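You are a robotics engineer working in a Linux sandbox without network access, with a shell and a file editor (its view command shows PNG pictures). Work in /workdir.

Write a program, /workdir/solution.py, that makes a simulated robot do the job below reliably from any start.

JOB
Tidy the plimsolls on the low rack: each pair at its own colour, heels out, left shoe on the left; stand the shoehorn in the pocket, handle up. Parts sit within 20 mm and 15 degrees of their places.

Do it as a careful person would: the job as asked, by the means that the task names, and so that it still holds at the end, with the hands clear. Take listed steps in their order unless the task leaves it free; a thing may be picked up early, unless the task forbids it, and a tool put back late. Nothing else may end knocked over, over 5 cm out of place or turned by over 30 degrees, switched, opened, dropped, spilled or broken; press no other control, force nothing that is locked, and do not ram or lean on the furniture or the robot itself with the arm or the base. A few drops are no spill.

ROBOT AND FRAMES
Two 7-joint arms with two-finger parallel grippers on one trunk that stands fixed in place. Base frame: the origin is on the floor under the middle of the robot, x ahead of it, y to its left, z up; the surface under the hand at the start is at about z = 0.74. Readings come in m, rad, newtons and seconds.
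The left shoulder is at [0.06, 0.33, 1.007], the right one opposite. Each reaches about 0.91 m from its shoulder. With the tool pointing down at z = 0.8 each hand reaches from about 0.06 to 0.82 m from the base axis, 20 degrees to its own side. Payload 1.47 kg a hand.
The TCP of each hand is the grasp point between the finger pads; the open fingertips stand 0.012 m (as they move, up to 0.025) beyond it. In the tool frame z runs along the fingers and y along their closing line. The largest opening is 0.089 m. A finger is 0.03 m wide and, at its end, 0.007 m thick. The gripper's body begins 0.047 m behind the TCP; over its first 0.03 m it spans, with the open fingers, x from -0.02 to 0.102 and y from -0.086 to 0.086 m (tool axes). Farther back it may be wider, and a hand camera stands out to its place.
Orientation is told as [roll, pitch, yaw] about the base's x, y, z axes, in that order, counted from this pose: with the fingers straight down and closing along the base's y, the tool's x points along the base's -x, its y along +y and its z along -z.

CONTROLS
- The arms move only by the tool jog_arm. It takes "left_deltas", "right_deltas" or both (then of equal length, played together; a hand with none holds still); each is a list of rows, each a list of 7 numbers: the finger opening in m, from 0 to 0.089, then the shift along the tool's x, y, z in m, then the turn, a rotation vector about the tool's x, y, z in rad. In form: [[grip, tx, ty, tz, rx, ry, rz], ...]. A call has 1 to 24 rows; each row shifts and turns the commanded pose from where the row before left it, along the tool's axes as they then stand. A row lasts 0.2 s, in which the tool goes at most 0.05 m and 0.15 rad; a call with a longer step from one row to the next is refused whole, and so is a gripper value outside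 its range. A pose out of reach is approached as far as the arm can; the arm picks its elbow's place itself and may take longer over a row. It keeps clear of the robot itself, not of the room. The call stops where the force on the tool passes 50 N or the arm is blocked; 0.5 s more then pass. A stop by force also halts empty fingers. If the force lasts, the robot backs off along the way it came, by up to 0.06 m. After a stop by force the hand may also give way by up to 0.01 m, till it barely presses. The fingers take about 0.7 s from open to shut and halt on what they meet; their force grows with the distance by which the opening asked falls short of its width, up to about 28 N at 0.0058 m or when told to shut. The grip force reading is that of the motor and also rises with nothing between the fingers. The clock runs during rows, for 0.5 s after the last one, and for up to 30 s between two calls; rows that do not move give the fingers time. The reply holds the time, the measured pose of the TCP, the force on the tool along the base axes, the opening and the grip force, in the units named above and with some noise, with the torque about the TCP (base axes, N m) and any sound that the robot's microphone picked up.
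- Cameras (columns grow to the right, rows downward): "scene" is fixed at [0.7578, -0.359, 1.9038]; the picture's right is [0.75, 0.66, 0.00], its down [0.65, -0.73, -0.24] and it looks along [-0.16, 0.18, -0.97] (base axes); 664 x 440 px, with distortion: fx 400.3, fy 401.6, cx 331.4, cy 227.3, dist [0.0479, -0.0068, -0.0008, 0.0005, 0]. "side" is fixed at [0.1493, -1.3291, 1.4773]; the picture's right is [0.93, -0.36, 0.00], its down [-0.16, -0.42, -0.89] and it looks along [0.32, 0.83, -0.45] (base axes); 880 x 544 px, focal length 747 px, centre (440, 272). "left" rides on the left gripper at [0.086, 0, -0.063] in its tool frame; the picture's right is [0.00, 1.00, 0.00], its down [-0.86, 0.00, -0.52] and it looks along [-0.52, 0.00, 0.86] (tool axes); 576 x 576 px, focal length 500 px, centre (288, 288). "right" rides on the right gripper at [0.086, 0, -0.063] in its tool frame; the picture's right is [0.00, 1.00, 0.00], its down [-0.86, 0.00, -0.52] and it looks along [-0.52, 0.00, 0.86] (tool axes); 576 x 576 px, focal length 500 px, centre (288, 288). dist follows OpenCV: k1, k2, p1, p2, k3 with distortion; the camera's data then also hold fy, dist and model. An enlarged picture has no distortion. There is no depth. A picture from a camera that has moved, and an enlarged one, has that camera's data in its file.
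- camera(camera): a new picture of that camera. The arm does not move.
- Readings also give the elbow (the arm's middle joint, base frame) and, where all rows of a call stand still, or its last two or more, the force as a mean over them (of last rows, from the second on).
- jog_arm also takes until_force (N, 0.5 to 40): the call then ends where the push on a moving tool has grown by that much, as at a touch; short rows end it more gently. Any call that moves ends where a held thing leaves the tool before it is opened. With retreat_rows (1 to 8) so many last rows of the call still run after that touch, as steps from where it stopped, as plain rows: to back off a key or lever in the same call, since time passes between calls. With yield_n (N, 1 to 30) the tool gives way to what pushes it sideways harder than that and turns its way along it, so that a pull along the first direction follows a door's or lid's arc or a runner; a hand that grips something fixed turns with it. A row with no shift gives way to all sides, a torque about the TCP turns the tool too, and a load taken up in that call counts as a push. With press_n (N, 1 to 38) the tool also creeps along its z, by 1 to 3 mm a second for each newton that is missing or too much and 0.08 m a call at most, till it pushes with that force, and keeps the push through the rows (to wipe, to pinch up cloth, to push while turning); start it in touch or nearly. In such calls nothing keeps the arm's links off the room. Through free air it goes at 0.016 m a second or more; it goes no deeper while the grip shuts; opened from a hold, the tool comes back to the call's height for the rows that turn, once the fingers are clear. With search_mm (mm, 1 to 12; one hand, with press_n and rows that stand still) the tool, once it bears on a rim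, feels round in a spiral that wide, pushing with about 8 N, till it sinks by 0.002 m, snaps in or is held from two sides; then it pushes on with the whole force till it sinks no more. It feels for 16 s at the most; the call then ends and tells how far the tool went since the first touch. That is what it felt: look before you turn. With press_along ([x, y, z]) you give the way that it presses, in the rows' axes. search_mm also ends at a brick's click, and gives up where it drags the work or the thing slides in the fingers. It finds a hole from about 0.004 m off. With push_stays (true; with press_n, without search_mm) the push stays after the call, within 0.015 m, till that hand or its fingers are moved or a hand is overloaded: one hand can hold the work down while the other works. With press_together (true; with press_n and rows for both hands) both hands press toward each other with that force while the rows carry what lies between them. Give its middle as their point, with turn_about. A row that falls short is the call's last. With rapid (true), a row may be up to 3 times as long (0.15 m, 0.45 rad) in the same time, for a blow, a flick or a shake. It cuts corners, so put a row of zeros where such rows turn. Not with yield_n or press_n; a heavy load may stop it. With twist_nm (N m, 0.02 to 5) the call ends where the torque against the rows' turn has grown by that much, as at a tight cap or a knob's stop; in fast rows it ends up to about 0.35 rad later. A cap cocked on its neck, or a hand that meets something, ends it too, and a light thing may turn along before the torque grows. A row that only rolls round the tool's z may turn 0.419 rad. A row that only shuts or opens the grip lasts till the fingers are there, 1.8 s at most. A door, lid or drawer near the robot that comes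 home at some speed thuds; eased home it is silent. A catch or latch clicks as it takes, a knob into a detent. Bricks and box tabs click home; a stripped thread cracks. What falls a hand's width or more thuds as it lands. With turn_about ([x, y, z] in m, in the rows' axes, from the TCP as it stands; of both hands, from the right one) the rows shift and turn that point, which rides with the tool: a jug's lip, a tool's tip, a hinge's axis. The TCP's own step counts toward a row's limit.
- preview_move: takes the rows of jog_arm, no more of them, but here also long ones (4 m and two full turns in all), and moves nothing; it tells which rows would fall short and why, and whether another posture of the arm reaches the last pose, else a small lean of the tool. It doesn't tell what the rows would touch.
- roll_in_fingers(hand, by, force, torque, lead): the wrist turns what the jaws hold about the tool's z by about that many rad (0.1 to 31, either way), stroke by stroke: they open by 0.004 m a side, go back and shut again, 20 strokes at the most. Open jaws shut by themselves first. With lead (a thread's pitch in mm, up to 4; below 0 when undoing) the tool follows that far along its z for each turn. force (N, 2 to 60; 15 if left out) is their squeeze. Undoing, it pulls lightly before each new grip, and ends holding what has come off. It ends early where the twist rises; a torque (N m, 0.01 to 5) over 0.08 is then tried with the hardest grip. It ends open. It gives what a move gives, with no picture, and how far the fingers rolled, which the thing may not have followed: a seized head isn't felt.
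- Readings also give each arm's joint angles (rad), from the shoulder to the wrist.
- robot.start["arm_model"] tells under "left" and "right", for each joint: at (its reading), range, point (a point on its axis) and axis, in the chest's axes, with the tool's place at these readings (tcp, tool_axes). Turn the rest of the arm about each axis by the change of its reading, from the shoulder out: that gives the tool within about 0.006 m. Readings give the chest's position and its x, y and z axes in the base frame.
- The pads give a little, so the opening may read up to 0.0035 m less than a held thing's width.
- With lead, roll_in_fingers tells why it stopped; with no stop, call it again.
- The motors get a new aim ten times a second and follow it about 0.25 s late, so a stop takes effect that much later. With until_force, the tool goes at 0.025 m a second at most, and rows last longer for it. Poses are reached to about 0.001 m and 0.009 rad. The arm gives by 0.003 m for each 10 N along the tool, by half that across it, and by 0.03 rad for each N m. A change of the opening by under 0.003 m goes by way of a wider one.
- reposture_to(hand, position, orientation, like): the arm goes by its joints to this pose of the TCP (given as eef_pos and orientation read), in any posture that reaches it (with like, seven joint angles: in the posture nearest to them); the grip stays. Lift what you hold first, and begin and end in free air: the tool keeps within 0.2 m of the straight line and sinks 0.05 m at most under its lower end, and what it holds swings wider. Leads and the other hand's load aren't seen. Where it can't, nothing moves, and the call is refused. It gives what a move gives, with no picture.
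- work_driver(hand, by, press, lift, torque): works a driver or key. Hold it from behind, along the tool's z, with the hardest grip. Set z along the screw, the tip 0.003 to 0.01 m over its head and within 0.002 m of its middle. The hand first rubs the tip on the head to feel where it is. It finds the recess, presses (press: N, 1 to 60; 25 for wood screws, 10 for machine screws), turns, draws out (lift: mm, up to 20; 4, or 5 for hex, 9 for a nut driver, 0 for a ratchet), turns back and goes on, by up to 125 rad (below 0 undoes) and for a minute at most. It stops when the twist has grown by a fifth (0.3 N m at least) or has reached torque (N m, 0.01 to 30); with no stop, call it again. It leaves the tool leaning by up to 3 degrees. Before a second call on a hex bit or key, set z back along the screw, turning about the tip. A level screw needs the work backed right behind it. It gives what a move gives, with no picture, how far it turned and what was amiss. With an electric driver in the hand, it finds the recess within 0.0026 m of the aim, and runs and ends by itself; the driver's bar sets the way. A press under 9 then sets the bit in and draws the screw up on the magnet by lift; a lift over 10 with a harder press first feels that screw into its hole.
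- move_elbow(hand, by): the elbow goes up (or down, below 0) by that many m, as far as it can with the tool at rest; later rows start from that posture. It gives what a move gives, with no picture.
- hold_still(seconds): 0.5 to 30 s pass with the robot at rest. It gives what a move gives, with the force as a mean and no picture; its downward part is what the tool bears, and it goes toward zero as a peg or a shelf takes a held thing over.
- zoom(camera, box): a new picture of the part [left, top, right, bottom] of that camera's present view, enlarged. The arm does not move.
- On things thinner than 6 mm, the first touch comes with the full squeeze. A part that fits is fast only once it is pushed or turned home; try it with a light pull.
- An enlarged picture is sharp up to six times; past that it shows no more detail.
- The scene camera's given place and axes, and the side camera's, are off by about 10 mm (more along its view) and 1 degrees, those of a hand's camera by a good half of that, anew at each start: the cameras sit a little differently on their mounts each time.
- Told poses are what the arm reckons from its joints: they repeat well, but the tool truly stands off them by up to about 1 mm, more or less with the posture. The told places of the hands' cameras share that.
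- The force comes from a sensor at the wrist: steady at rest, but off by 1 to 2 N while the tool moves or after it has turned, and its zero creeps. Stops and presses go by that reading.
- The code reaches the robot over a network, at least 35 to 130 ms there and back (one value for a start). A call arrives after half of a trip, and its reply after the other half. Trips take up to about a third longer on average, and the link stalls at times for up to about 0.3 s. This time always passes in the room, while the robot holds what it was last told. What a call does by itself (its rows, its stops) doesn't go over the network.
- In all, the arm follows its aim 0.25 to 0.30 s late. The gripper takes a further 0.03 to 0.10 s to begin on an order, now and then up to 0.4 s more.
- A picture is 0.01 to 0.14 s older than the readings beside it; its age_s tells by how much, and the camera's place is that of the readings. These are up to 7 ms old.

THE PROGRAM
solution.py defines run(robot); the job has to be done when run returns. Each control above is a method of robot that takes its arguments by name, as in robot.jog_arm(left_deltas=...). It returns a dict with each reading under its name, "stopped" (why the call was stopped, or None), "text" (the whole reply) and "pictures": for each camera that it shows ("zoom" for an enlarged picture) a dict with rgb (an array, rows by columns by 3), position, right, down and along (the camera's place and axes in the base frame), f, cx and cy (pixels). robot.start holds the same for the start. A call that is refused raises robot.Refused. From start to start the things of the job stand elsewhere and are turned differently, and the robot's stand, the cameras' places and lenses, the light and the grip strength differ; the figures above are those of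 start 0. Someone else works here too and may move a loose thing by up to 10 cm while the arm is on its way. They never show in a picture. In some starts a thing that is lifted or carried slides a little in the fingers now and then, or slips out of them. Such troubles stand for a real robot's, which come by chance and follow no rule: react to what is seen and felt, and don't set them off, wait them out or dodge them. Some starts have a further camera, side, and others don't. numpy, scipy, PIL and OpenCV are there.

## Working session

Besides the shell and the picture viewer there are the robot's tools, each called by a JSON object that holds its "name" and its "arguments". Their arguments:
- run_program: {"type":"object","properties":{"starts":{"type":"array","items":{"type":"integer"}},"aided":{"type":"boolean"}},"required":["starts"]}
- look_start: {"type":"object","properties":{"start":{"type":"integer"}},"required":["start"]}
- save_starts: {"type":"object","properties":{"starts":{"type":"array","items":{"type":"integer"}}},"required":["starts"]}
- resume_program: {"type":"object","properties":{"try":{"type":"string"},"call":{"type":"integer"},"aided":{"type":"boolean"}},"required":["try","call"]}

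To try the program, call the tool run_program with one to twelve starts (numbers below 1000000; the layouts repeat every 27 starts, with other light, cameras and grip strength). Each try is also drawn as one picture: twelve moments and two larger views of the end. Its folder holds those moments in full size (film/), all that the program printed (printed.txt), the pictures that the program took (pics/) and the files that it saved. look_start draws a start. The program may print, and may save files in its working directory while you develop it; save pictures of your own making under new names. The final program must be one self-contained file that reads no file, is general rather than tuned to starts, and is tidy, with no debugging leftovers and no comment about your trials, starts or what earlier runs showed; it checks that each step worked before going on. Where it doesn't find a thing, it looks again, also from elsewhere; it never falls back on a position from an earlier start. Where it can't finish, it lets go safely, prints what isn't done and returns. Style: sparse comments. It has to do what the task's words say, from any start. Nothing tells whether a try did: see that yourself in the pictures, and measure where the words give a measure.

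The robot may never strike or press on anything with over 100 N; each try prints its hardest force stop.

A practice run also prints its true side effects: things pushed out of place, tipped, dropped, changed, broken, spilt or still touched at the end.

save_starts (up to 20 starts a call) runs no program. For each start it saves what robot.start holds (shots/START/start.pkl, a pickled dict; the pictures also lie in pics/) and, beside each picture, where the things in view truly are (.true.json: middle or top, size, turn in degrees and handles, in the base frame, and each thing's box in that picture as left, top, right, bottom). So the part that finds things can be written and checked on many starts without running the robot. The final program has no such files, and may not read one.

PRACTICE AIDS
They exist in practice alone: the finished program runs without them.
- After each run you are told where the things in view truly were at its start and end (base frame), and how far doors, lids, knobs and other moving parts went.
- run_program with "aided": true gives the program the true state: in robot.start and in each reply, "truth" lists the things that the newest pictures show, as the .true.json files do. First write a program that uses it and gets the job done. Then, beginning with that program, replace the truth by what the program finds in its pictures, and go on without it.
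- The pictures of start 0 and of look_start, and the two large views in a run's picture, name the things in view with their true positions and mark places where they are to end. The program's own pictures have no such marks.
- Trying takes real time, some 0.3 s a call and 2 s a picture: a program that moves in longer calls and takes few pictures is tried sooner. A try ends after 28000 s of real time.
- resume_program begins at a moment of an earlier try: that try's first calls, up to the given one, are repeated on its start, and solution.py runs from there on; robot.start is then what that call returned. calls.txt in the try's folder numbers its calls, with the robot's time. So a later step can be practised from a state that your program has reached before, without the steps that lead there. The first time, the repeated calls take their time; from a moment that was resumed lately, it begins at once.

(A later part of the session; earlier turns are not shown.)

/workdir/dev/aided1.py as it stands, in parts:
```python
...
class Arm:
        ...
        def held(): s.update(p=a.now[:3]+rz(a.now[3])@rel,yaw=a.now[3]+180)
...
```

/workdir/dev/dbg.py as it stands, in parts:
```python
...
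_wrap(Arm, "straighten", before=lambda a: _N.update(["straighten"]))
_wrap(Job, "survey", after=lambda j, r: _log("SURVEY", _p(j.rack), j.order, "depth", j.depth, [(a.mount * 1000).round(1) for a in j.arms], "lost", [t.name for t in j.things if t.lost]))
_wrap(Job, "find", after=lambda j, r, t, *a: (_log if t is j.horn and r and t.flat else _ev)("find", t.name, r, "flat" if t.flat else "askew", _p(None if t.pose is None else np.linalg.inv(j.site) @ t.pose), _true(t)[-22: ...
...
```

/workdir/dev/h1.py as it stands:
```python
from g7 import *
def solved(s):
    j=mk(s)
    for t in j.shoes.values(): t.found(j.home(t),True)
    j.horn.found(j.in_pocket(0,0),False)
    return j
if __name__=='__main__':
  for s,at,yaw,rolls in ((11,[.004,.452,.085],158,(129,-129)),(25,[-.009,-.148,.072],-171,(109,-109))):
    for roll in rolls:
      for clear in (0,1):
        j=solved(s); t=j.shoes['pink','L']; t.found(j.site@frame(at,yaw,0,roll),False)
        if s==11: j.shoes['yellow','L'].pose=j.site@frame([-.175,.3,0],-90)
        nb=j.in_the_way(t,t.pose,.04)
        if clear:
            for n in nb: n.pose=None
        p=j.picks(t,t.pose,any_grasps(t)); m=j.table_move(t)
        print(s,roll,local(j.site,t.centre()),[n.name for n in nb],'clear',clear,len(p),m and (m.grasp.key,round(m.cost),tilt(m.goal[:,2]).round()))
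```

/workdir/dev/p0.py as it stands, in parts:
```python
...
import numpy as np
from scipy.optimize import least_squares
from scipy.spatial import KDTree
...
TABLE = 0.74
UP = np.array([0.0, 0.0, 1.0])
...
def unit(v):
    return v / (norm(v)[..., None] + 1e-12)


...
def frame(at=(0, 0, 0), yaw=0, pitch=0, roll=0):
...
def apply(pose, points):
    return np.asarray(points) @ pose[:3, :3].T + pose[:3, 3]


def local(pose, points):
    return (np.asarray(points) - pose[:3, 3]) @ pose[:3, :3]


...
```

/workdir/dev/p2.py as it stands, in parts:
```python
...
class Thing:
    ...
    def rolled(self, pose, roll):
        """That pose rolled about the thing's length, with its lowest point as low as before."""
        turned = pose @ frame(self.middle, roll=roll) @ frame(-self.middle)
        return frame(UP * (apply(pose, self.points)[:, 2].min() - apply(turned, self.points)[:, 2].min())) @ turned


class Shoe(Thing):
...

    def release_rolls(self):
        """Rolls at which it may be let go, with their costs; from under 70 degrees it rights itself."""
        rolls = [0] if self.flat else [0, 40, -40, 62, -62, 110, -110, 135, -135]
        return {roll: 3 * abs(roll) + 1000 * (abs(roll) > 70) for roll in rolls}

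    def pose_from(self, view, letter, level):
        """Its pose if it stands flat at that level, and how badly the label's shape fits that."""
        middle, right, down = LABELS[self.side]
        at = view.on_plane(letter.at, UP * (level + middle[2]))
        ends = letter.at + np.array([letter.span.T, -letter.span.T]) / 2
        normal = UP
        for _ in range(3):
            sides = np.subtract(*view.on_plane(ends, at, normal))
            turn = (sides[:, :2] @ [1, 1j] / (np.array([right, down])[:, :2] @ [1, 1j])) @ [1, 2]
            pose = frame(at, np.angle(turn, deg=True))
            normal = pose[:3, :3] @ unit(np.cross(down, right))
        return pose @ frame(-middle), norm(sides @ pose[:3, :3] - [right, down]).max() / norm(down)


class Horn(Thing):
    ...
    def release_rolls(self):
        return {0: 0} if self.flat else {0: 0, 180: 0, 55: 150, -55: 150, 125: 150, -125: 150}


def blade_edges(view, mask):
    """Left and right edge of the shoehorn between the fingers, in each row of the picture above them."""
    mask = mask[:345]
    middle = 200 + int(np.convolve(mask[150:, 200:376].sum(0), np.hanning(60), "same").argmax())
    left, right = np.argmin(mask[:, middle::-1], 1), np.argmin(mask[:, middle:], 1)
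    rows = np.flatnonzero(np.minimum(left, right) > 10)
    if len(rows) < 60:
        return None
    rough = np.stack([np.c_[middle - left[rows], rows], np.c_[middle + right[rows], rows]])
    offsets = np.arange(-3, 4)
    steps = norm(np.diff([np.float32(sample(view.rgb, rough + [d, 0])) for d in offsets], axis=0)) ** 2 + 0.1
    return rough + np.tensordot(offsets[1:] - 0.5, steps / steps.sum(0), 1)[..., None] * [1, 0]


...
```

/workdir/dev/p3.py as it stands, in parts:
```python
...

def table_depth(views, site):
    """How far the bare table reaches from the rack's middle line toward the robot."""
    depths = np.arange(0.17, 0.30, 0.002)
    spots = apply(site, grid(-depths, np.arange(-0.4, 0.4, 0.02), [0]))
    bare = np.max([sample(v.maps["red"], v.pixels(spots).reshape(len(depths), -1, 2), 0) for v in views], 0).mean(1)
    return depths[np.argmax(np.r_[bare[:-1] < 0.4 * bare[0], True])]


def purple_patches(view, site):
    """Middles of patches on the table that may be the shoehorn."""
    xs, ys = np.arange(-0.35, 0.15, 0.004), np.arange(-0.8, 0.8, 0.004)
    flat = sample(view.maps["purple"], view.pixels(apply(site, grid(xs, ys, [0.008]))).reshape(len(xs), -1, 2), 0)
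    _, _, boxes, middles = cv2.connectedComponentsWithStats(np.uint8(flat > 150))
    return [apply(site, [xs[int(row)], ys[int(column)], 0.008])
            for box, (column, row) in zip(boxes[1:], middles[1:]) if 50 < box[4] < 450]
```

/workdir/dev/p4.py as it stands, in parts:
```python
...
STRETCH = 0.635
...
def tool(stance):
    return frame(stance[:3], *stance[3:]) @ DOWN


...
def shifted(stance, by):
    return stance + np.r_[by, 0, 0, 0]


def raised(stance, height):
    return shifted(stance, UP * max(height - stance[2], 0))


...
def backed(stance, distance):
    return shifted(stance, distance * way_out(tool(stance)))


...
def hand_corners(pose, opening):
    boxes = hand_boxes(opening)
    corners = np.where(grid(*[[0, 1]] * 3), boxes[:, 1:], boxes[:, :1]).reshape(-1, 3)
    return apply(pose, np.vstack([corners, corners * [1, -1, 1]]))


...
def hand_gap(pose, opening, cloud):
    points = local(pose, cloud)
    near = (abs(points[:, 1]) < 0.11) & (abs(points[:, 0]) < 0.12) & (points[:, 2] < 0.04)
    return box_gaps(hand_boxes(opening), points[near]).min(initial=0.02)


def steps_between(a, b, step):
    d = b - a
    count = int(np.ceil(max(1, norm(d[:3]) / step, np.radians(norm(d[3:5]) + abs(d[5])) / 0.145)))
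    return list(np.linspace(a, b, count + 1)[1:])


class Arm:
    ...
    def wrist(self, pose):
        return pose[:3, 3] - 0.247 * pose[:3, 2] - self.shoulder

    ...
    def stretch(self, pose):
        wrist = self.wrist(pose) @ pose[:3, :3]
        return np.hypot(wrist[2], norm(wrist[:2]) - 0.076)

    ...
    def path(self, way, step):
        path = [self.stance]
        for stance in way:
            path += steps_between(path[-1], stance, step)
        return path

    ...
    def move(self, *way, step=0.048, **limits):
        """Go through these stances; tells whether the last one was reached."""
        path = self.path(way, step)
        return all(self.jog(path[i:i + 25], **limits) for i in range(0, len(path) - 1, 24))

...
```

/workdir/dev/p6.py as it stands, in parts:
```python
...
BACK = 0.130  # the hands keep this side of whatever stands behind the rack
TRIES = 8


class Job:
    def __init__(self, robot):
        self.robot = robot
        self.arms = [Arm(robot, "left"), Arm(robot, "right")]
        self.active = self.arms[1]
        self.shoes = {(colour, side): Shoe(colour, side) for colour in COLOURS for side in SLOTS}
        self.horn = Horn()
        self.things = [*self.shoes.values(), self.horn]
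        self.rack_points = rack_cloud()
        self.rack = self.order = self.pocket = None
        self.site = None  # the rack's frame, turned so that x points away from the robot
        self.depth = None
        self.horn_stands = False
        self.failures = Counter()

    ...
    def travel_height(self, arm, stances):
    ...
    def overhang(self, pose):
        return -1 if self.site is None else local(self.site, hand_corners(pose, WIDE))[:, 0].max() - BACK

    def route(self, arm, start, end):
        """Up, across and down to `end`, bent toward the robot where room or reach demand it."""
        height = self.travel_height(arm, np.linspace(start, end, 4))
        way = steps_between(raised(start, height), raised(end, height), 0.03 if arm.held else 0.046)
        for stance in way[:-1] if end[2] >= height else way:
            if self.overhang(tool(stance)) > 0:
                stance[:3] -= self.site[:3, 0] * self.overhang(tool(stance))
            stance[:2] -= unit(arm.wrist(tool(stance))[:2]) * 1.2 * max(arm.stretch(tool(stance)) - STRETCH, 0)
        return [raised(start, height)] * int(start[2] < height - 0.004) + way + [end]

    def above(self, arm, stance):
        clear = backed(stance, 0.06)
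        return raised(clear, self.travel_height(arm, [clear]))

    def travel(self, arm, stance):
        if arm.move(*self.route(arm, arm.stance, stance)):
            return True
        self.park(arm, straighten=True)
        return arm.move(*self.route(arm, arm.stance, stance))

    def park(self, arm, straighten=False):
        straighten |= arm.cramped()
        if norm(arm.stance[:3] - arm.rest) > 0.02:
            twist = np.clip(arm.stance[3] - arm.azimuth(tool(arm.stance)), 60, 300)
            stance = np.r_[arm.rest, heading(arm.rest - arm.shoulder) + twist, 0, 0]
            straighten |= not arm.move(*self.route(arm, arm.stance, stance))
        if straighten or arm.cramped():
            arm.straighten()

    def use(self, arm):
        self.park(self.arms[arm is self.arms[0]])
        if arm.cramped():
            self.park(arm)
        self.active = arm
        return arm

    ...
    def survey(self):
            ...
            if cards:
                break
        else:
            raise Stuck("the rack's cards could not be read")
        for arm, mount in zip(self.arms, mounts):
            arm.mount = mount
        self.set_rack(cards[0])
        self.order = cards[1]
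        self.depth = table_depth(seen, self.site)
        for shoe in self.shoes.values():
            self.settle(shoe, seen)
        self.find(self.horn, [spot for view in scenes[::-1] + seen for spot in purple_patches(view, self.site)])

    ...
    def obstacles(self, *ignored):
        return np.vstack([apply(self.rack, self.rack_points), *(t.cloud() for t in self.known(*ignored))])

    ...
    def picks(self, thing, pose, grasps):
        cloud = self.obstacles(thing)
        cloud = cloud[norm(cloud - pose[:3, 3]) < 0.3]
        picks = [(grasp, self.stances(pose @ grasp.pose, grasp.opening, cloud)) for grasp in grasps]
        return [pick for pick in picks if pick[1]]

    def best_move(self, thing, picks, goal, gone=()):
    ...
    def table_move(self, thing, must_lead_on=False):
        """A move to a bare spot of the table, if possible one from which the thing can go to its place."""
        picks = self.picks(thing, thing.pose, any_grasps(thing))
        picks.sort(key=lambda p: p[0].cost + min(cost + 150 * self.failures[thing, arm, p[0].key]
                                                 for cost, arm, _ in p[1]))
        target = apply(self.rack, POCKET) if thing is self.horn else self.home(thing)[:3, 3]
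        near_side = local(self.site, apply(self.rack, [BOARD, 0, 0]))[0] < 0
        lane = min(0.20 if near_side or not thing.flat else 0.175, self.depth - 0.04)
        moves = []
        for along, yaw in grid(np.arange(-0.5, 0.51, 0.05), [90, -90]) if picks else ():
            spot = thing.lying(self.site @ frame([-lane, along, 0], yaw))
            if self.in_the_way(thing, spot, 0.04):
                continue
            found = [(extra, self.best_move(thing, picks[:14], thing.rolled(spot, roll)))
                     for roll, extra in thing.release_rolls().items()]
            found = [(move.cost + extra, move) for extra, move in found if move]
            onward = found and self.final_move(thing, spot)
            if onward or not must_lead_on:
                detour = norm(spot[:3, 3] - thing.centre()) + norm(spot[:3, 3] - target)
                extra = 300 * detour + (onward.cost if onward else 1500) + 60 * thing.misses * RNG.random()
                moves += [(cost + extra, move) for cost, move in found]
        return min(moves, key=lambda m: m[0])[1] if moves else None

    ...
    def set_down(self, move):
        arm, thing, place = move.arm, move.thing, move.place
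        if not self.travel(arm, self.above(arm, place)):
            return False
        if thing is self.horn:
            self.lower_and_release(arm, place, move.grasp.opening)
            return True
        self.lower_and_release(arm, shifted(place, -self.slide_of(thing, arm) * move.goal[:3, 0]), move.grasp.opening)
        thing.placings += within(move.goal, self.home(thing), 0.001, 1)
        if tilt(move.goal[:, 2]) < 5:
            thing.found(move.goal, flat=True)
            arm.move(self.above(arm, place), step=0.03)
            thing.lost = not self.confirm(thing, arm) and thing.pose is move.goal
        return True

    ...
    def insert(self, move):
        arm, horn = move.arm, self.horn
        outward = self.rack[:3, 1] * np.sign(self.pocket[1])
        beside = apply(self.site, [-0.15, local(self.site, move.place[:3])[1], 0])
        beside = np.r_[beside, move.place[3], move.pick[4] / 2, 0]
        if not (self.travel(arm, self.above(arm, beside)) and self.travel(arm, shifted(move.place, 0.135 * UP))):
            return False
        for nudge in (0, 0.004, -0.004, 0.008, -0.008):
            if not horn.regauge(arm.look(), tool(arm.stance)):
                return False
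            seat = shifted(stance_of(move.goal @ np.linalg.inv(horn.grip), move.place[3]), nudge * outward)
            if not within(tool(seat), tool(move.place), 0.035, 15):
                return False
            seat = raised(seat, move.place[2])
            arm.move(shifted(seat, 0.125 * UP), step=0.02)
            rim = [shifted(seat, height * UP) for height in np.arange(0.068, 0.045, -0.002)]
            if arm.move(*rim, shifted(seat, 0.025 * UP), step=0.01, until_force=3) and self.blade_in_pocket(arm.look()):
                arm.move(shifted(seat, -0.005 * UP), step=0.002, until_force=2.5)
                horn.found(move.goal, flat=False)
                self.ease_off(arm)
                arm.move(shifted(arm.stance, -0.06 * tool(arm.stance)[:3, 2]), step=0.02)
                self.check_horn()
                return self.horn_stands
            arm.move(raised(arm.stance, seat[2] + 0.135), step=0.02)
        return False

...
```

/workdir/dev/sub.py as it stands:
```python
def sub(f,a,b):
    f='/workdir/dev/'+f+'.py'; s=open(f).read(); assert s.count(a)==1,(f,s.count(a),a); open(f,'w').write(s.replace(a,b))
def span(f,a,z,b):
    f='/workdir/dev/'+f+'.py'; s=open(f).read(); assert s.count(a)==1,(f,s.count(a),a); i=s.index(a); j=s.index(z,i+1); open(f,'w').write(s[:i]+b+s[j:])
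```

```bash
cd /workdir && ls runs | tail -30; sed -n '/MOVE/,$p' runs/022_start80/trace.txt | cut -c1-230 | head -30; echo; sed -n '/MOVE/,$p' runs/022_start134/trace.txt | cut -c1-230 | head -30; grep -h "left the tool" runs/*/trace.txt | grep STOP | wc -l; grep -l "left the tool" runs/*/trace.txt
```

```text
014_start24
014_start4
014_start52
015_start11
016_start52
017_start52
018_start11
019_start11
020_start1085
020_start2114
020_start3060
020_start4036
020_start5065
020_start6011
020_start7065
020_start8012
021_start10
021_start11
021_start25
021_start4036
021_start6
021_start8012
022_start106
022_start107
022_start133
022_start134
022_start25
022_start4036
022_start79
022_start80
   80 #47 MOVE shoehorn right [ 0.032  0.     0.    22.   ] cost 224 [-0.151 -0.436  0.007] y-91 t2 -> [-0.2   -0.1    0.007] y-90 t2 real 81
   88 #49     jog_ r 24 [ 0.405 -0.309  0.947] [-99.  -1.  21.] j [ 0.6 -0.7 -0.5  2.8 -0.7  0.8 -0.8] w 0.0288 F [0.2, -0.1, 0.4] 
   89 #50     jog_ r 2 [ 0.403 -0.308  0.944] [-92.  -2.  22.] j [ 0.6 -0.8 -0.5  2.8 -0.7  0.8 -0.9] w 0.0288 F [0.0, 0.1, 0.2] 
   89 #51   confirm shoehorn True true [0.438, -0.278, 0.747] y-92.0 t88 d[ 0. -1.  0.] mid 0.92 max 0.94@85
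   90 #52     jog_ r 4 [ 0.405 -0.31   0.83 ] [-92.  -2.  22.] j [ 0.5 -0.3 -0.6  2.9 -1.   0.2 -0.7] w 0.0288 F [0.2, -0.2, 0.1] 
   95 #53     jog_ r 17 [ 0.427 -0.31   0.771] [-92.  -2.  22.] j [ 0.3  0.1 -0.5  2.6 -1.9 -0.1  0.3] w 0.0288 F [-1.0, -0.3, 4.1] stopped in row 17 (right hand): the force on the tool changed by as much as was asked; the
   95 #54     jog_ r 1 [ 0.427 -0.31   0.771] [-92.  -2.  22.] j [ 0.3  0.1 -0.5  2.6 -1.9 -0.1  0.2] w 0.0288 F [-0.1, -0.2, -0.1] 
   95 #55   confirm shoehorn True true [0.438, -0.278, 0.747] y-92.0 t88 d[ 0. -1.  0.] mid 0.88 max 0.88@84
   96 #56     jog_ r 1 [ 0.427 -0.31   0.771] [-92.  -2.  22.] j [ 0.3  0.1 -0.5  2.6 -1.9 -0.1  0.2] w 0.0189 F [0.0, 0.0, 0.1] 
   98 #57     jog_ r 5 [ 0.397 -0.31   0.775] [-92.  -2.  22.] j [ 0.3  0.  -0.5  2.7 -1.9 -0.   0.2] w 0.0189 F [-0.3, -0.4, -0.4] 
   99 #58     jog_ r 3 [ 0.374 -0.309  0.831] [-92.  -2.  22.] j [ 0.4 -0.5 -0.6  3.  -1.1  0.3 -0.7] w 0.0 F [-0.1, -0.3, 0.2] 
  100 #59     jog_ r 1 [ 0.374 -0.309  0.831] [-92.  -2.  22.] j [ 0.4 -0.5 -0.6  3.  -1.1  0.3 -0.7] w 0.0288 F [0.0, -0.2, -0.1] 
  101 #60     jog_ r 1 [ 0.375 -0.309  0.861] [-92.  -2.  22.] j [ 0.5 -0.7 -0.6  3.  -0.9  0.5 -0.8] w 0.0288 F [0.4, -0.4, 0.2] 
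  104 #61     jog_ r 9 [ 0.388 -0.259  1.015] [-91.  15.   0.] j [ 0.9 -0.7 -0.7  2.4 -0.2  1.2 -1.2] w 0.0888 F [0.2, -0.1, 0.1] 
  107 #63     jog_ r 12 [ 0.405 -0.278  1.014] [179.  15.   0.] j [ 0.4 -0.7 -0.2  2.6 -0.2  1.   0.3] w 0.0888 F [-0.1, -0.2, -0.1] 
  110 #65     jog_ r 12 [ 0.386 -0.298  1.015] [89. 15. -0.] j [-0.  -0.5  0.2  2.4 -0.1  1.3  1.8] w 0.0888 F [0.2, 0.1, 0.0] 
  110 #66   search shoehorn [ 0.386 -0.278  0.8  ] [ 0.403 -0.281  0.744] y-93 t12 0.85
  110 #66 find shoehorn True flat [-0.186 -0.438  0.007] y-92 t2 6.0 t88 d[ 0. -2.  0.]
  110 #66 MOVE shoehorn right [0.032 0.    0.    0.   ] cost 161 [-0.186 -0.438  0.007] y-92 t2 -> [-0.2   -0.3    0.007] y90 t2 real 114
  118 #68     jog_ r 23 [ 0.402 -0.312  0.945] [-93.  -2.  -0.] j [ 0.7 -0.5 -0.5  2.5 -0.3  1.1 -1.2] w 0.0357 F [0.0, 0.1, 0.0] 
  118 #69   confirm shoehorn True true [0.403, -0.279, 0.747] y-16.0 t88 d[ 0. -2.  0.] mid 0.91 max 0.94@85
  120 #70     jog_ r 4 [ 0.401 -0.312  0.827] [-93.  -2.  -0.] j [ 0.7 -0.2 -0.6  2.7 -0.3  0.7 -1.2] w 0.0357 F [0.3, 0.5, -0.3] 
  124 #71     jog_ r 17 [ 0.401 -0.311  0.765] [-93.  -2.   0.] j [ 0.7  0.  -0.7  2.7 -0.   0.4 -1.4] w 0.0357 F [0.1, -0.1, 0.2] stopped in row 17 (right hand): the force on the tool changed by as much as was asked; the
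  125 #72     jog_ r 1 [ 0.401 -0.311  0.766] [-93.  -2.   0.] j [ 0.7  0.  -0.7  2.7 -0.   0.4 -1.4] w 0.0357 F [0.0, 0.0, 0.3] 
  125 #73   confirm shoehorn True true [0.403, -0.279, 0.747] y-16.0 t88 d[ 0. -2.  0.] mid 0.82 max 0.82@83
  126 #74     jog_ r 1 [ 0.401 -0.311  0.766] [-93.  -2.   0.] j [ 0.7  0.  -0.7  2.7 -0.   0.4 -1.4] w 0.02 F [-0.1, 0.2, 0.3] 
  127 #75     jog_ r 3 [ 0.401 -0.311  0.826] [-93.  -2.   0.] j [ 0.7 -0.2 -0.6  2.7 -0.3  0.7 -1.3] w 0.02 F [-0.1, 0.0, -0.5] 
  133 #76     jog_ r 24 [ 0.392 -0.119  0.944] [97. -2. -0.] j [ 0.4 -0.2  0.2  2.4  0.1  1.   1.9] w 0.02 F [-0.2, 0.1, 0.1] 
  134 #77     jog_ r 2 [ 0.392 -0.111  0.944] [89. -2. -0.] j [ 0.4 -0.2  0.2  2.4  0.1  1.   2.1] w 0.02 F [0.1, 0.0, -0.4] 
  135 #78     jog_ r 5 [ 0.392 -0.111  0.832] [89. -2. -0.] j [ 0.4 -0.   0.2  2.5  0.1  0.6  2.1] w 0.02 F [-0.2, 0.5, 0.0] 

   78 #47 MOVE shoehorn right [ 0.032  0.     0.    22.   ] cost 224 [-0.151 -0.435  0.007] y-91 t2 -> [-0.2   -0.1    0.007] y-90 t2 real 82
   83 #48     jog_ r 8 [ 0.301 -0.501  1.061] [40.  0.  0.] j [-1.2 -0.7  0.4  2.3  0.2  1.5  1.6] w 0.0888 F [-0.5, 0.6, -1.2] 
   85 #49     repo r 0 [ 0.3  -0.5   1.06] [55. -0.  0.] j [-0.6 -0.6 -0.   2.3  0.   1.4  1.6] w 0.0888 F [-0.6, 0.6, -1.3] 
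   90 #51     jog_ r 24 [ 0.386 -0.342  0.964] [-129.   -2.   18.] j [ 0.2 -0.7 -0.1  2.7 -0.4  0.9 -0.6] w 0.0288 F [-1.4, 1.2, -2.1] 
   92 #52     jog_ r 6 [ 0.403 -0.308  0.943] [-92.  -2.  22.] j [ 0.4 -0.7 -0.3  2.8 -0.4  0.7 -1.1] w 0.0288 F [-1.4, 1.3, -1.3] 
   92 #53   confirm shoehorn True true [0.438, -0.278, 0.747] y-92.0 t88 d[-0. -0.  0.] mid 0.92 max 0.92@84
   94 #54     jog_ r 4 [ 0.403 -0.309  0.829] [-92.  -2.  22.] j [ 0.2 -0.3 -0.2  2.9 -0.7  0.1 -0.9] w 0.0288 F [-1.0, 1.0, -1.6] 
   98 #55     jog_ r 17 [ 0.427 -0.309  0.771] [-92.  -2.  22.] j [-0.2  0.1  0.   2.7 -1.8 -0.   0.1] w 0.0283 F [0.1, -0.9, 1.2] stopped in row 17 (right hand): the force on the tool changed by as much as was asked; the
   99 #56     jog_ r 1 [ 0.426 -0.309  0.771] [-92.  -2.  22.] j [-0.2  0.1  0.   2.7 -1.8 -0.   0.1] w 0.0288 F [-0.3, 0.2, -0.3] 
   99 #57   confirm shoehorn True true [0.438, -0.278, 0.747] y-92.0 t88 d[-0. -0.  0.] mid 0.90 max 0.90@84
  100 #58     jog_ r 1 [ 0.427 -0.31   0.772] [-92.  -2.  22.] j [-0.2  0.1  0.   2.7 -1.8 -0.   0.1] w 0.0185 F [0.4, -0.1, 0.1] 
  102 #59     jog_ r 5 [ 0.397 -0.308  0.776] [-92.  -2.  22.] j [-0.2  0.   0.   2.7 -1.9 -0.   0.2] w 0.0185 F [0.3, -0.2, -0.8] 
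  103 #60     jog_ r 3 [ 0.375 -0.308  0.831] [-92.  -2.  22.] j [ 0.2 -0.4 -0.3  3.  -0.8  0.2 -0.9] w 0.0185 F [-0.3, 0.1, -0.4] 
  106 #61     jog_ r 16 [0.377 0.027 0.943] [-91.  -2.  11.] j [ 0.8 -0.   0.2  2.2 -0.2  0.9 -0.5] w 0.0179 F [0.4, -0.3, -0.8] 
  108 #62     jog_ r 5 [0.389 0.025 0.836] [-91.  -2.  11.] j [ 0.7  0.2  0.1  2.2 -0.3  0.6 -0.4] w 0.0179 F [0.2, -0.1, -0.5] 
  112 #63     jog_ r 14 [0.389 0.026 0.773] [-91.  -2.  11.] j [ 0.8  0.3  0.1  2.3 -0.4  0.5 -0.3] w 0.0179 F [0.0, 0.0, 0.6] stopped in row 14 (right hand): the force on the tool changed by as much as was asked; the
  113 #64     jog_ r 1 [0.389 0.026 0.773] [-91.  -2.  11.] j [ 0.8  0.3  0.1  2.3 -0.4  0.5 -0.3] w 0.0288 F [0.1, -0.1, -0.2] 
  114 #65     jog_ r 3 [0.378 0.026 0.832] [-91.  -2.  11.] j [ 0.7  0.2  0.2  2.3 -0.3  0.6 -0.4] w 0.0288 F [-0.1, 0.0, -0.3] 
  114 #65   set shoehorn True lost [0.    0.003 0.001] y-0 t0  t88 d[-41. 335.   1.]
  116 #66     jog_ r 9 [0.399 0.078 1.015] [-91.  15.   0.] j [ 0.7  0.   0.1  1.9  0.2  1.  -0.8] w 0.0885 F [0.3, 0.4, -0.6] 
  120 #68     jog_ r 12 [0.416 0.057 1.014] [179.  15.   0.] j [ 0.7  0.   0.2  1.9 -0.3  1.   1. ] w 0.0885 F [0.0, 0.8, -1.0] 
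  123 #70     jog_ r 12 [0.396 0.038 1.015] [89. 15. -0.] j [ 0.8  0.2  0.1  1.6 -0.2  1.5  2.5] w 0.0885 F [-0.1, 0.3, -0.3] 
  123 #71   search shoehorn [0.397 0.057 0.8  ] [0.395 0.057 0.745] y-91 t11 0.87
  123 #71 find shoehorn True flat [-0.199 -0.1    0.007] y-90 t2 7.0 t88 d[-0. -1.  0.]
  123 #71 MOVE shoehorn left [ 0.058  0.    48.     0.   ] cost 242 [-0.199 -0.1    0.007] y-90 t2 -> [0.002 0.547 0.103] y90 t90 real 126
  128 #72     jog_ r 13 [ 0.301 -0.501  1.06 ] [25. -0. -0.] j [ 0.2 -0.8 -0.6  2.3 -0.4  1.5  2.5] w 0.0885 F [1.0, -1.1, 0.9] 
  133 #74     jog_ l 23 [0.393 0.    0.945] [-91.  46.   0.] j [-1.3 -1.2  1.6  1.4  0.4  1.9  1.9] w 0.0403 F [-0.2, 0.5, 0.1] 
  133 #75   confirm shoehorn True true [0.395, 0.058, 0.747] y-167.0 t88 d[-0. -1.  0.] mid 0.80 max 0.80@84
  135 #76     jog_ l 4 [0.394 0.001 0.831] [-91.  46.   0.] j [-1.3 -1.3  1.8  1.5  0.6  1.7  1.9] w 0.0403 F [-0.3, 0.3, 0.1] 
  139 #77     jog_ l 17 [ 0.393 -0.     0.768] [-91.  46.  -1.] j [-1.3 -1.4  1.8  1.5  0.7  1.6  2. ] w 0.04 F [-0.3, -0.2, 0.8] stopped in row 17 (left hand): the force on the tool changed by as much as was asked; the 
11
runs/009_start26/trace.txt
runs/012_start6/trace.txt
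runs/014_start4/trace.txt
runs/019_start11/trace.txt
runs/022_start134/trace.txt
runs/022_start80/trace.txt
```

```bash
cd /workdir/dev && time python g7.py 0 3 6 11 25 26
```

```text
0 16 True r_rrrrlll_lll_llr_rr 256 21 horn [-0.193 -0.299] -70 relay right (0.032, 0, 0, 0) 77 [-0.17 -0.3 ] -89 final right (0.058, 0, 48, 0) 133
3 16 True r_rrrllll_lll_llr_rr 377 18 horn [-0.183 -0.259] -99 final right (0.058, 0, 48, 0) 138
6 16 True r_rrrllll_lll_llr_rr 243 16 horn [-0.159 -0.248] -75 relay right (0.032, 0, -25, 0) 126 [-0.17 -0.3 ] -90 final right (0.058, 0, 48, 0) 115
11 17 True r_rrl_rllll_lll_llr_rr 442 23 horn [-0.171 -0.395] -119 final right (0.058, 0, 48, 0) 134
25 17 True l_llr_lrrrr_rrr_rrl_ll 401 20 horn [-0.204 -0.14 ] -97 relay right (0.032, 0, 0, 0) 159 [-0.2 -0. ] 90 final left (0.058, 0, 48, 0) 130
26 17 True l_llllr_rlr_rrr_rrl_ll 450 23 horn [-0.151 -0.436] -92 relay right (0.032, 0, 0, 22) 224 [-0.2 -0.1] -91 final left (0.058, 0, 48, 0) 242
real	2m8.330s
user	2m6.045s
sys	0m0.562s
```

```bash
cd /workdir && for r in 022_start80 022_start134 009_start26 012_start6 014_start4; do echo == $r; grep -n -B3 -A3 "STOP.*left the tool" runs/$r/trace.txt | cut -c1-200; done; sed -n '/#77/,/#100/p' runs/022_start80/trace.txt | grep -v "   jog" | cut -c1-200
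```

```text
== 022_start80
80-  166 #96     jog_ l 1 [ 0.393 -0.086  0.768] [90. 46.  0.] j [ 0.7  0.4  0.1  2.2  1.8  0.5 -2.5] w 0.0205 F [0.1, 0.3, 0.1] 
81-  167 #97     jog_ l 3 [ 0.393 -0.086  0.828] [90. 46.  0.] j [ 0.7  0.3  0.1  2.3  1.6  0.5 -2.2] w 0.0205 F [0.0, 0.0, -0.4] 
82-  169 #98     jog_ l 24 [0.405 0.049 0.983] [89. 42. -0.] j [ 0.5 -0.3 -0.1  2.4  0.9  0.8 -1.7] w 0.0 F [0.1, 0.8, -0.5] stopped in row 10 (left hand): the held thing left the tool; the commanded 
83:  169 #98 !! STOP stopped in row 10 (left hand): the held thing left the tool; the commanded pose is now the
84-  171 #99     jog_ l 1 [0.405 0.046 0.983] [89. 42. -0.] j [ 0.5 -0.3 -0.1  2.4  0.9  0.8 -1.7] w 0.04 F [-0.1, 0.0, 0.0] 
85-  172 #100     jog_ l 1 [0.404 0.046 1.012] [89. 42. -0.] j [ 0.5 -0.3 -0.1  2.4  0.9  0.9 -1.6] w 0.04 F [0.2, -0.1, -0.1] 
86-  174 #101     jog_ l 5 [ 0.405 -0.027  1.014] [89. 15.  0.] j [ 0.5 -0.1  0.2  2.   0.2  1.  -1. ] w 0.0888 F [0.0, 0.3, 0.1] 
== 022_start134
65-  141 #80     jog_ l 1 [ 0.393 -0.001  0.769] [-91.  46.  -1.] j [-1.3 -1.4  1.8  1.5  0.7  1.6  2. ] w 0.0204 F [-0.2, -0.4, -0.1] 
66-  142 #81     jog_ l 3 [0.394 0.    0.829] [-91.  46.  -1.] j [-1.3 -1.3  1.8  1.5  0.6  1.7  1.9] w 0.0204 F [0.0, -0.4, -0.4] 
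67-  145 #82     jog_ l 24 [0.402 0.104 0.986] [-118.   42.   -1.] j [-0.8 -1.1  1.4  2.1  0.3  1.3  1.4] w 0.0 F [0.7, 2.2, -0.2] stopped in row 9 (left hand): the held thing left the tool; the comma
68:  145 #82 !! STOP stopped in row 9 (left hand): the held thing left the tool; the commanded pose is now the 
69-  146 #83     jog_ l 1 [0.402 0.101 0.985] [-118.   42.   -1.] j [-0.8 -1.1  1.4  2.1  0.3  1.3  1.4] w 0.04 F [-0.2, -0.4, 0.1] 
70-  147 #84     jog_ l 1 [0.403 0.101 1.016] [-118.   42.   -1.] j [-0.8 -1.   1.3  2.   0.3  1.4  1.4] w 0.04 F [-0.3, -0.2, 0.0] 
71-  150 #85     jog_ l 14 [0.298 0.5   1.062] [-28.   0.  -0.] j [-1.4 -0.8  0.5  2.3  0.3  1.5  1.7] w 0.04 F [0.2, -0.2, 0.3] 
== 009_start26
446-  791 #467   confirm shoehorn True true [0.438, -0.278, 0.747] y-92.0 t88 d[-1. -2.  0.] misfit 9.000
447-  792 #468     jog_ r 1 [ 0.425 -0.31   0.774] [-92.  -2.  22.] j [ 0.6  0.1 -0.7  2.6 -1.9 -0.1  0.3] w 0.0139 F [-0.2, 0.3, 5.3] 
448-  794 #469     jog_ r 3 [ 0.422 -0.312  0.787] [-92.  -2.  22.] j [ 0.8  0.  -0.9  2.7 -1.5 -0.  -0.2] w 0.0 F [-0.3, -0.7, 0.2] stopped in row 2 (right hand): the held thing left the tool; the co
449:  794 #469 !! STOP stopped in row 2 (right hand): the held thing left the tool; the commanded pose is now the
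450-  795 #470     jog_ r 1 [ 0.423 -0.31   0.786] [-92.  -2.  22.] j [ 0.8  0.  -0.9  2.7 -1.5 -0.  -0.2] w 0.0287 F [0.1, 0.0, -0.3] 
451-  796 #471     jog_ r 1 [ 0.422 -0.31   0.816] [-92.  -2.  22.] j [ 0.7 -0.2 -0.8  2.8 -1.2  0.2 -0.6] w 0.0287 F [-0.2, 0.1, -0.4] 
452-  799 #472     jog_ r 10 [ 0.436 -0.263  1.014] [-91.  15.   0.] j [ 1.1 -0.6 -0.9  2.3 -0.2  1.2 -1.2] w 0.0887 F [-0.1, -0.1, -0.3] 
--
466-  820 #485   confirm shoehorn True true [0.441, -0.278, 0.747] y-167.0 t88 d[-1. -1.  0.] misfit 9.000
467-  822 #486     jog_ r 1 [ 0.43  -0.311  0.774] [-91.  -2.  22.] j [ 0.4  0.1 -0.6  2.6 -1.9 -0.1  0.2] w 0.0156 F [-0.7, -0.2, 2.4] 
468-  823 #487     jog_ r 3 [ 0.422 -0.313  0.792] [-91.  -2.  22.] j [ 0.5 -0.  -0.7  2.8 -1.3 -0.  -0.4] w 0.0 F [-0.1, -0.4, 0.0] stopped in row 3 (right hand): the held thing left the tool; the co
469:  823 #487 !! STOP stopped in row 3 (right hand): the held thing left the tool; the commanded pose is now the
470-  824 #488     jog_ r 1 [ 0.422 -0.312  0.791] [-91.  -2.  22.] j [ 0.5 -0.  -0.7  2.8 -1.3 -0.  -0.4] w 0.0287 F [-0.2, 0.1, 0.0] 
471-  825 #489     jog_ r 1 [ 0.423 -0.311  0.822] [-91.  -2.  22.] j [ 0.6 -0.2 -0.7  2.8 -1.   0.2 -0.7] w 0.0287 F [0.0, 0.0, -0.1] 
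472-  827 #490     jog_ r 10 [ 0.435 -0.261  1.015] [-91.  15.   0.] j [ 1.  -0.6 -0.8  2.3 -0.2  1.2 -1.2] w 0.0887 F [-0.4, -0.1, 0.0] 
--
519-  909 #533   confirm shoehorn True true [0.446, -0.277, 0.747] y-165.0 t88 d[-1. -2.  0.] misfit 9.000
520-  910 #534     jog_ l 1 [ 0.434 -0.311  0.777] [ 81.  25. -24.] j [ 1.   0.9 -0.   1.5 -0.4  0.1 -0.2] w 0.0145 F [0.9, 0.0, 1.4] 
521-  911 #535     jog_ l 3 [ 0.424 -0.313  0.803] [ 81.  25. -25.] j [ 1.   0.8 -0.   1.6 -0.4  0.2 -0.2] w 0.0 F [0.3, -0.6, 1.5] stopped in row 3 (left hand): the held thing left the tool; the comm
522:  911 #535 !! STOP stopped in row 3 (left hand): the held thing left the tool; the commanded pose is now the 
523-  912 #536     jog_ l 1 [ 0.424 -0.311  0.797] [ 81.  25. -24.] j [ 1.   0.8 -0.   1.6 -0.4  0.2 -0.2] w 0.0287 F [0.0, -0.1, 0.0] 
524-  913 #537     jog_ l 1 [ 0.424 -0.31   0.828] [ 81.  25. -24.] j [ 1.   0.8  0.   1.6 -0.4  0.2 -0.2] w 0.0287 F [-0.1, 0.1, 0.1] 
525-  919 #538     jog_ l 23 [0.302 0.5   1.059] [178.  -0.   0.] j [ 0.3 -0.8 -0.6  2.3 -0.4  1.6 -0.1] w 0.0287 F [-0.3, -0.4, 0.0] 
--
540-  944 #552   confirm shoehorn True true [0.446, -0.277, 0.747] y-166.0 t88 d[-1. -2.  0.] misfit 9.000
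541-  945 #553     jog_ r 1 [ 0.436 -0.333  0.776] [-90.  -2.  22.] j [ 0.2  0.1 -0.4  2.6 -1.9 -0.1  0.2] w 0.0136 F [-0.3, 0.5, 6.1] 
542-  946 #554     jog_ r 3 [ 0.43  -0.334  0.791] [-91.  -2.  22.] j [ 0.5  0.  -0.7  2.8 -1.3 -0.1 -0.5] w 0.0 F [0.1, -1.7, 1.2] stopped in row 3 (right hand): the held thing left the tool; the com
543:  946 #554 !! STOP stopped in row 3 (right hand): the held thing left the tool; the commanded pose is now the
544-  948 #555     jog_ r 1 [ 0.43  -0.333  0.788] [-90.  -3.  22.] j [ 0.5  0.  -0.7  2.7 -1.4 -0.1 -0.4] w 0.0287 F [-0.1, 0.0, 0.0] 
545-  948 #556     jog_ r 1 [ 0.429 -0.332  0.818] [-90.  -3.  22.] j [ 0.5 -0.2 -0.7  2.8 -1.   0.1 -0.8] w 0.0287 F [-0.3, 0.3, -0.4] 
546-  951 #557     jog_ r 10 [ 0.443 -0.262  1.015] [-91.  15.   0.] j [ 1.  -0.5 -0.8  2.3 -0.1  1.2 -1.3] w 0.0884 F [-0.4, 0.1, 0.0] 
--
570-  982 #579     jog_ r 1 [ 0.433 -0.334  0.773] [-92.  -2.  22.] j [ 0.1  0.1 -0.3  2.6 -2.  -0.1  0.2] w 0.0192 F [-0.2, -0.4, 0.2] 
571-  983 #580     jog_ r 3 [ 0.41  -0.334  0.828] [-92.  -2.  22.] j [ 0.5 -0.3 -0.7  2.9 -1.   0.2 -0.8] w 0.0192 F [0.0, -0.4, -0.4] 
572-  984 #581     jog_ r 24 [ 0.412 -0.336  0.88 ] [-92.  -2.  23.] j [ 0.5 -0.6 -0.7  2.9 -0.8  0.4 -1. ] w 0.0 F [0.1, -1.7, 1.6] stopped in row 3 (right hand): the held thing left the tool; the co
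573:  984 #581 !! STOP stopped in row 3 (right hand): the held thing left the tool; the commanded pose is now the
574-  986 #582     jog_ r 1 [ 0.411 -0.335  0.877] [-91.  -2.  23.] j [ 0.5 -0.6 -0.7  2.9 -0.8  0.4 -1. ] w 0.0287 F [0.0, -0.4, 0.2] 
575-  986 #583     jog_ r 1 [ 0.41  -0.334  0.906] [-91.  -2.  23.] j [ 0.5 -0.7 -0.6  2.9 -0.8  0.6 -1. ] w 0.0287 F [0.0, -0.3, 0.1] 
576-  989 #584     jog_ r 8 [ 0.426 -0.262  1.016] [-91.  15.   0.] j [ 0.9 -0.6 -0.8  2.3 -0.1  1.2 -1.2] w 0.0887 F [-0.2, -0.6, 0.4] 
== 012_start6
289-  489 #290     jog_ r 1 [ 0.542 -0.232  0.828] [-0.  8. -0.] j [ 0.2  0.4 -0.   2.   0.   0.9 -3. ] w 0.0313 F [-1.6, -1.8, 7.0] 
290-  490 #291     jog_ r 3 [ 0.541 -0.232  0.886] [ 0.  8. -0.] j [ 0.2  0.3  0.   1.9  0.   1.1 -3. ] w 0.0292 F [-0.2, -0.1, -1.0] 
291-  495 #292     jog_ r 14 [ 0.353 -0.446  0.945] [-90.   8.   0.] j [-0.2 -0.5 -0.2  2.5  0.   1.1 -2. ] w 0.0 F [-1.0, -1.0, 0.5] stopped in row 14 (right hand): the held thing left the tool; the 
292:  495 #292 !! STOP stopped in row 14 (right hand): the held thing left the tool; the commanded pose is now th
293-  496 #293     jog_ r 1 [ 0.353 -0.446  0.945] [-90.   8.   0.] j [-0.2 -0.5 -0.2  2.5  0.   1.1 -2. ] w 0.0639 F [-1.2, -1.1, 0.5] 
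294-  497 #294     jog_ r 1 [ 0.353 -0.446  0.975] [-90.   8.   0.] j [-0.2 -0.5 -0.2  2.5  0.   1.2 -2. ] w 0.0639 F [-1.2, -0.6, 0.5] 
295-  498 #295     jog_ r 3 [ 0.357 -0.413  1.015] [-90.  15.  -0.] j [-0.2 -0.5 -0.2  2.4  0.1  1.4 -2. ] w 0.0887 F [-1.3, -1.2, 0.4] 
--
377-  642 #380     jog_ r 3 [ 0.355 -0.289  0.829] [-90.  45.   0.] j [ 1.  -0.7 -1.5  2.8  0.1  0.7 -2. ] w 0.0204 F [0.3, -0.1, -0.7] 
378-  645 #381     jog_ r 11 [ 0.38  -0.46   0.981] [-90.  23.  -0.] j [ 0.7 -0.6 -1.1  2.3 -0.2  1.3 -1.8] w 0.0204 F [0.1, 0.5, -0.8] 
379-  648 #382     jog_ r 11 [ 0.486 -0.455  1.046] [-89. -22.  -0.] j [ 0.6 -0.2 -0.7  2.  -0.5  1.3 -1.4] w 0.0 F [0.9, 3.2, -2.0] stopped in row 9 (right hand): the held thing left the tool; the co
380:  648 #382 !! STOP stopped in row 9 (right hand): the held thing left the tool; the commanded pose is now the
381-  649 #383     jog_ r 1 [ 0.484 -0.458  1.048] [-90. -22.  -0.] j [ 0.6 -0.2 -0.7  2.  -0.5  1.3 -1.4] w 0.0399 F [0.0, 0.7, -0.3] 
382-  650 #384     jog_ r 1 [ 0.484 -0.458  1.078] [-90. -22.   0.] j [ 0.6 -0.2 -0.7  2.  -0.5  1.4 -1.5] w 0.0399 F [0.1, 0.7, -0.5] 
383-  652 #385     jog_ r 6 [ 0.486 -0.433  1.014] [-90.  15.  -0.] j [ 0.6 -0.1 -1.   2.   0.2  1.3 -1.9] w 0.0884 F [0.1, 0.2, -0.3] 
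== 014_start4
401-  695 #412   confirm orange L plimsoll True true [0.424, 0.031, 0.774] y92.0 t0 d[ 2.  1. -4.] label
402-  697 #413     jog_ r 1 [0.423 0.017 0.785] [-88.   8.  -0.] j [ 2.6 -1.3 -1.7  2.1 -1.4  1.2 -0.1] w 0.0309 F [-0.5, -0.4, 5.0] 
403-  699 #414     jog_ r 3 [0.423 0.017 0.843] [-88.   8.  -0.] j [ 2.6 -1.3 -1.5  2.1 -1.3  1.3 -0.1] w 0.0 F [0.1, 0.0, -0.5] stopped in row 3 (right hand): the held thing left the tool; the comman
404:  699 #414 !! STOP stopped in row 3 (right hand): the held thing left the tool; the commanded pose is now the
405-  700 #415     jog_ r 1 [0.423 0.017 0.843] [-88.   8.  -0.] j [ 2.6 -1.3 -1.5  2.1 -1.3  1.3 -0.1] w 0.0639 F [-0.2, 0.0, -0.6] 
406-  701 #416     jog_ r 1 [0.423 0.017 0.874] [-88.   8.  -0.] j [ 2.6 -1.2 -1.5  2.1 -1.2  1.3 -0.1] w 0.0639 F [0.2, 0.3, 0.0] 
407-  705 #417     jog_ r 16 [ 0.3   -0.5    1.061] [-163.    0.   -0.] j [ 1.2 -1.5 -0.7  2.2 -0.9  2.2  0.2] w 0.0639 F [0.3, -0.2, -0.2] 
  141 #81   set shoehorn True lost [ 0.001  0.    -0.   ] y0 t0  t88 d[-11. 138.  -0.]
  149 #87   search shoehorn [ 0.392 -0.141  0.8  ] [ 0.393 -0.142  0.745] y89 t3 0.89
  149 #87 find shoehorn True flat [-0.199 -0.3    0.007] y90 t2 y165.0 t88 d[1. 1. 0.]
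  149 #87 MOVE shoehorn left [ 0.058  0.    48.     0.   ] cost 131 [-0.199 -0.3    0.007] y90 t2 -> [0.    0.548 0.103] y90 t90 real 153
  157 #91   confirm shoehorn True true [0.392, -0.143, 0.747] y165.0 t88 d[1. 1. 0.] mid 0.92 max 0.92@84
  164 #95   confirm shoehorn True true [0.392, -0.143, 0.747] y165.0 t88 d[1. 1. 0.] mid 0.95 max 0.95@84
  169 #98 !! STOP stopped in row 10 (left hand): the held thing left the tool; the commanded pose is now the
```

```bash
cd /workdir && mkdir -p dev/bak22 && cp dev/p?.py dev/bak22/ && cat > /tmp/e.py <<'EOF'
import sys; sys.path.insert(0,'dev')
from sub import *
span('p3','def table_depth(','def purple_patches','')
sub('p6','        self.depth = None\n','')
sub('p6','        self.depth = table_depth(seen, self.site)\n','')
sub('dbg','"depth", j.depth, ','')
sub('p6','''        lane = min(0.20 if near_side or not thing.flat else 0.175, self.depth - 0.04)
''','''        lane = LANE + max(0.025 * near_side, 0.015 * (not thing.flat))
''')
sub('p6','''            found = [(extra, self.best_move(thing, picks[:14], thing.rolled(spot, roll)))
                     for roll, extra in thing.release_rolls().items()]
''','''            found = [(extra, self.best_move(thing, picks[:14], goal)) for extra, goal in thing.releases(spot)]
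''')
sub('p6','''TRIES = 8
''','''LANE = 0.175  # the middle of the bare strip in front of it
TRIES = 8
''')
span('p2','''    def release_rolls(self):
        """Rolls''','    def pose_from','''    def releases(self, spot):
        """Costs and poses of letting go at that spot; from a small roll it rights itself."""
        for roll in [0] if self.flat else [0, 40, -40, 62, -62]:
            yield 3 * abs(roll), self.rolled(spot @ frame([0, -0.0004 * roll, 0]), roll)
        for roll in [] if self.flat else [110, -110, 135, -135]:
            yield 1000 + 3 * abs(roll), self.rolled(spot, roll)

''')
span('p2','''    def release_rolls(self):
        return {0: 0}''','\n\ndef blade_edges','''    def releases(self, spot):
        for roll in [0] if self.flat else [0, 180, 55, -55, 125, -125]:
            yield 150 * bool(roll % 180), self.rolled(spot, roll)
''')
span('p6','    def route(','    def travel(','''    def route(self, arm, start, end):
        """Up, across and down to `end`, bent where room, reach or the table's edge demand it."""
        height = self.travel_height(arm, np.linspace(start, end, 4))
        way = steps_between(raised(start, height), raised(end, height), 0.03 if arm.held else 0.046)
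        for stance in way[:-1] if arm.held else ():
            load = apply(tool(stance) @ arm.held.grip, arm.held.middle)
            stance[:3] -= self.site[:3, 0] * min(local(self.site, load)[0] + LANE, 0)
        for stance in way[:-1] if end[2] >= height else way:
            if self.overhang(tool(stance)) > 0:
                stance[:3] -= self.site[:3, 0] * self.overhang(tool(stance))
            stance[:2] -= unit(arm.wrist(tool(stance))[:2]) * 1.2 * max(arm.stretch(tool(stance)) - STRETCH, 0)
        way = [raised(start, height)] * int(start[2] < height - 0.004) + way
        if arm.held is self.horn and not any(shoe.lost for shoe in self.shoes.values()):
            way = self.lowered(way, self.horn)
        return way + [end]

    def lowered(self, way, thing):
        """That way with the held thing as low as leaves room round it and the hand."""
        cloud = self.obstacles(thing)
        tree = KDTree(cloud)

        def has_room(stance):
            load = apply(tool(stance) @ thing.grip, thing.points[::5])
            return (np.vstack([load, hand_corners(tool(stance), 0.03)])[:, 2].min() > TABLE + 0.05
                    and hand_gap(tool(stance), 0.03, cloud) > 0.015 and tree.query(load)[0].min() > 0.035)

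        drops = [next(d for d in itertools.count(0, 0.01) if not has_room(shifted(stance, -(d + 0.01) * UP)))
                 for stance in way]
        return [shifted(stance, -drop * UP) for stance, drop in zip(way, minimum_filter1d(np.float64(drops), 5))]

    def above(self, arm, stance):
        clear = backed(stance, 0.06)
        return raised(clear, self.travel_height(arm, [clear]))

''')
sub('p0','from scipy.optimize','from scipy.ndimage import minimum_filter1d\nfrom scipy.optimize')
sub('p6','''        if not self.travel(arm, self.above(arm, place)):
            return False
        if thing is self.horn:
''','''        if not self.travel(arm, shifted(place, 0.065 * UP) if thing is self.horn else self.above(arm, place)):
            return False
        if thing is self.horn:
''')
sub('p6','''        beside = apply(self.site, [-0.15, local(self.site, move.place[:3])[1], 0])
        beside = np.r_[beside, move.place[3], move.pick[4] / 2, 0]
        if not (self.travel(arm, self.above(arm, beside)) and self.travel(arm, shifted(move.place, 0.135 * UP))):
''','''        beside = shifted(move.place, 0.045 * UP - LANE * self.site[:3, 0])
        if not (self.travel(arm, beside) and self.travel(arm, shifted(move.place, 0.135 * UP))):
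''')
EOF
python /tmp/e.py && cat dev/h3.py dev/h4.py
```

```text
from h1 import *
rg=np.random.default_rng(int(sys.argv[1]))
for it in range(int(sys.argv[2])):
    s=int(rg.integers(27)); j=solved(s); t=list(j.shoes.values())[rg.integers(12)]; o=list(j.shoes.values())[rg.integers(12)]
    h=j.home(o)
    if o is not t: o.pose=j.site@frame([-.2,rg.uniform(-.4,.4),0],90)
    roll=rg.choice([109,-109,109,-109,129,-129,180,55,-55,25,-25])
    for k in range(200):
        base=h@frame([rg.normal(0,.015),rg.normal(0,.01),0],rg.choice([0,180])+rg.normal(0,15)) if it%2 else j.site@frame([rg.uniform(-.25,-.13),rg.uniform(-.5,.5),0],rg.uniform(-180,180))
        P=t.rolled(base,roll); t.found(P,False); c=local(j.rack,t.cloud())
        if it%2 and c[:,0].max()<.1 and abs(c[:,1]).max()<.52 or it%2==0 and abs(c[:,0]).min()>.108 and not j.in_the_way(t,P,.003): break
    d=np.linalg.inv(j.site)@P; out=[]; t0=time.time()
    for n in range(14):
        m=j.next_shoe_move()
        if not m: break
        r=tilt(m.goal[:,2]); g=m.goal; x=m.thing; x.hemmed=False
        if r>5:
            c=apply(g,x.middle); b=frame([c[0],c[1],TABLE],heading(g[:,0])); g=b if r<70 else x.rolled(b,109*np.sign(g[2,1]))
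        x.found(g,r<70); j.active=m.arm; out.append(('T' if x is t else 'n')+('%d'%r if m.goal[2,3]<.76 or r>5 else 'h'))
    print(s,d[:2,3].round(2),round(heading(d[:,0])),roll,'OK ' if all(map(j.at_home,j.shoes.values())) else 'BAD',' '.join(out),round(time.time()-t0),flush=True)
from h1 import *
for s,P in ((11,frame([-.2,-.45,.016],-90,2,90)),(11,frame([-.2,.1,.016],30,2,-90)),(25,frame([-.16,.1,.016],100,2,-90)),(3,frame([0,.1,.11],70,5,10)),(3,frame([0,.1,.11],70,5,170)),(3,frame([0,.086,.065],0,0,80)),(3,frame([-.11,.086,.05],10,30,20)),(3,frame([-.11,.086,.05],190,-30,20))):
    j=solved(s); h=j.horn; h.matched(j.site@P); t0=time.time(); out=[]
    for n in range(4):
        m=j.table_move(h) or j.clearing_move(h)
        if not m: break
        out.append((m.thing.name,m.grasp.key,round(m.cost),round(tilt(m.goal[:,2])),m.place[2:].round(3))); m.thing.pose=m.goal
        if m.thing is h: break
    print(h.flat,out,round(time.time()-t0))
```

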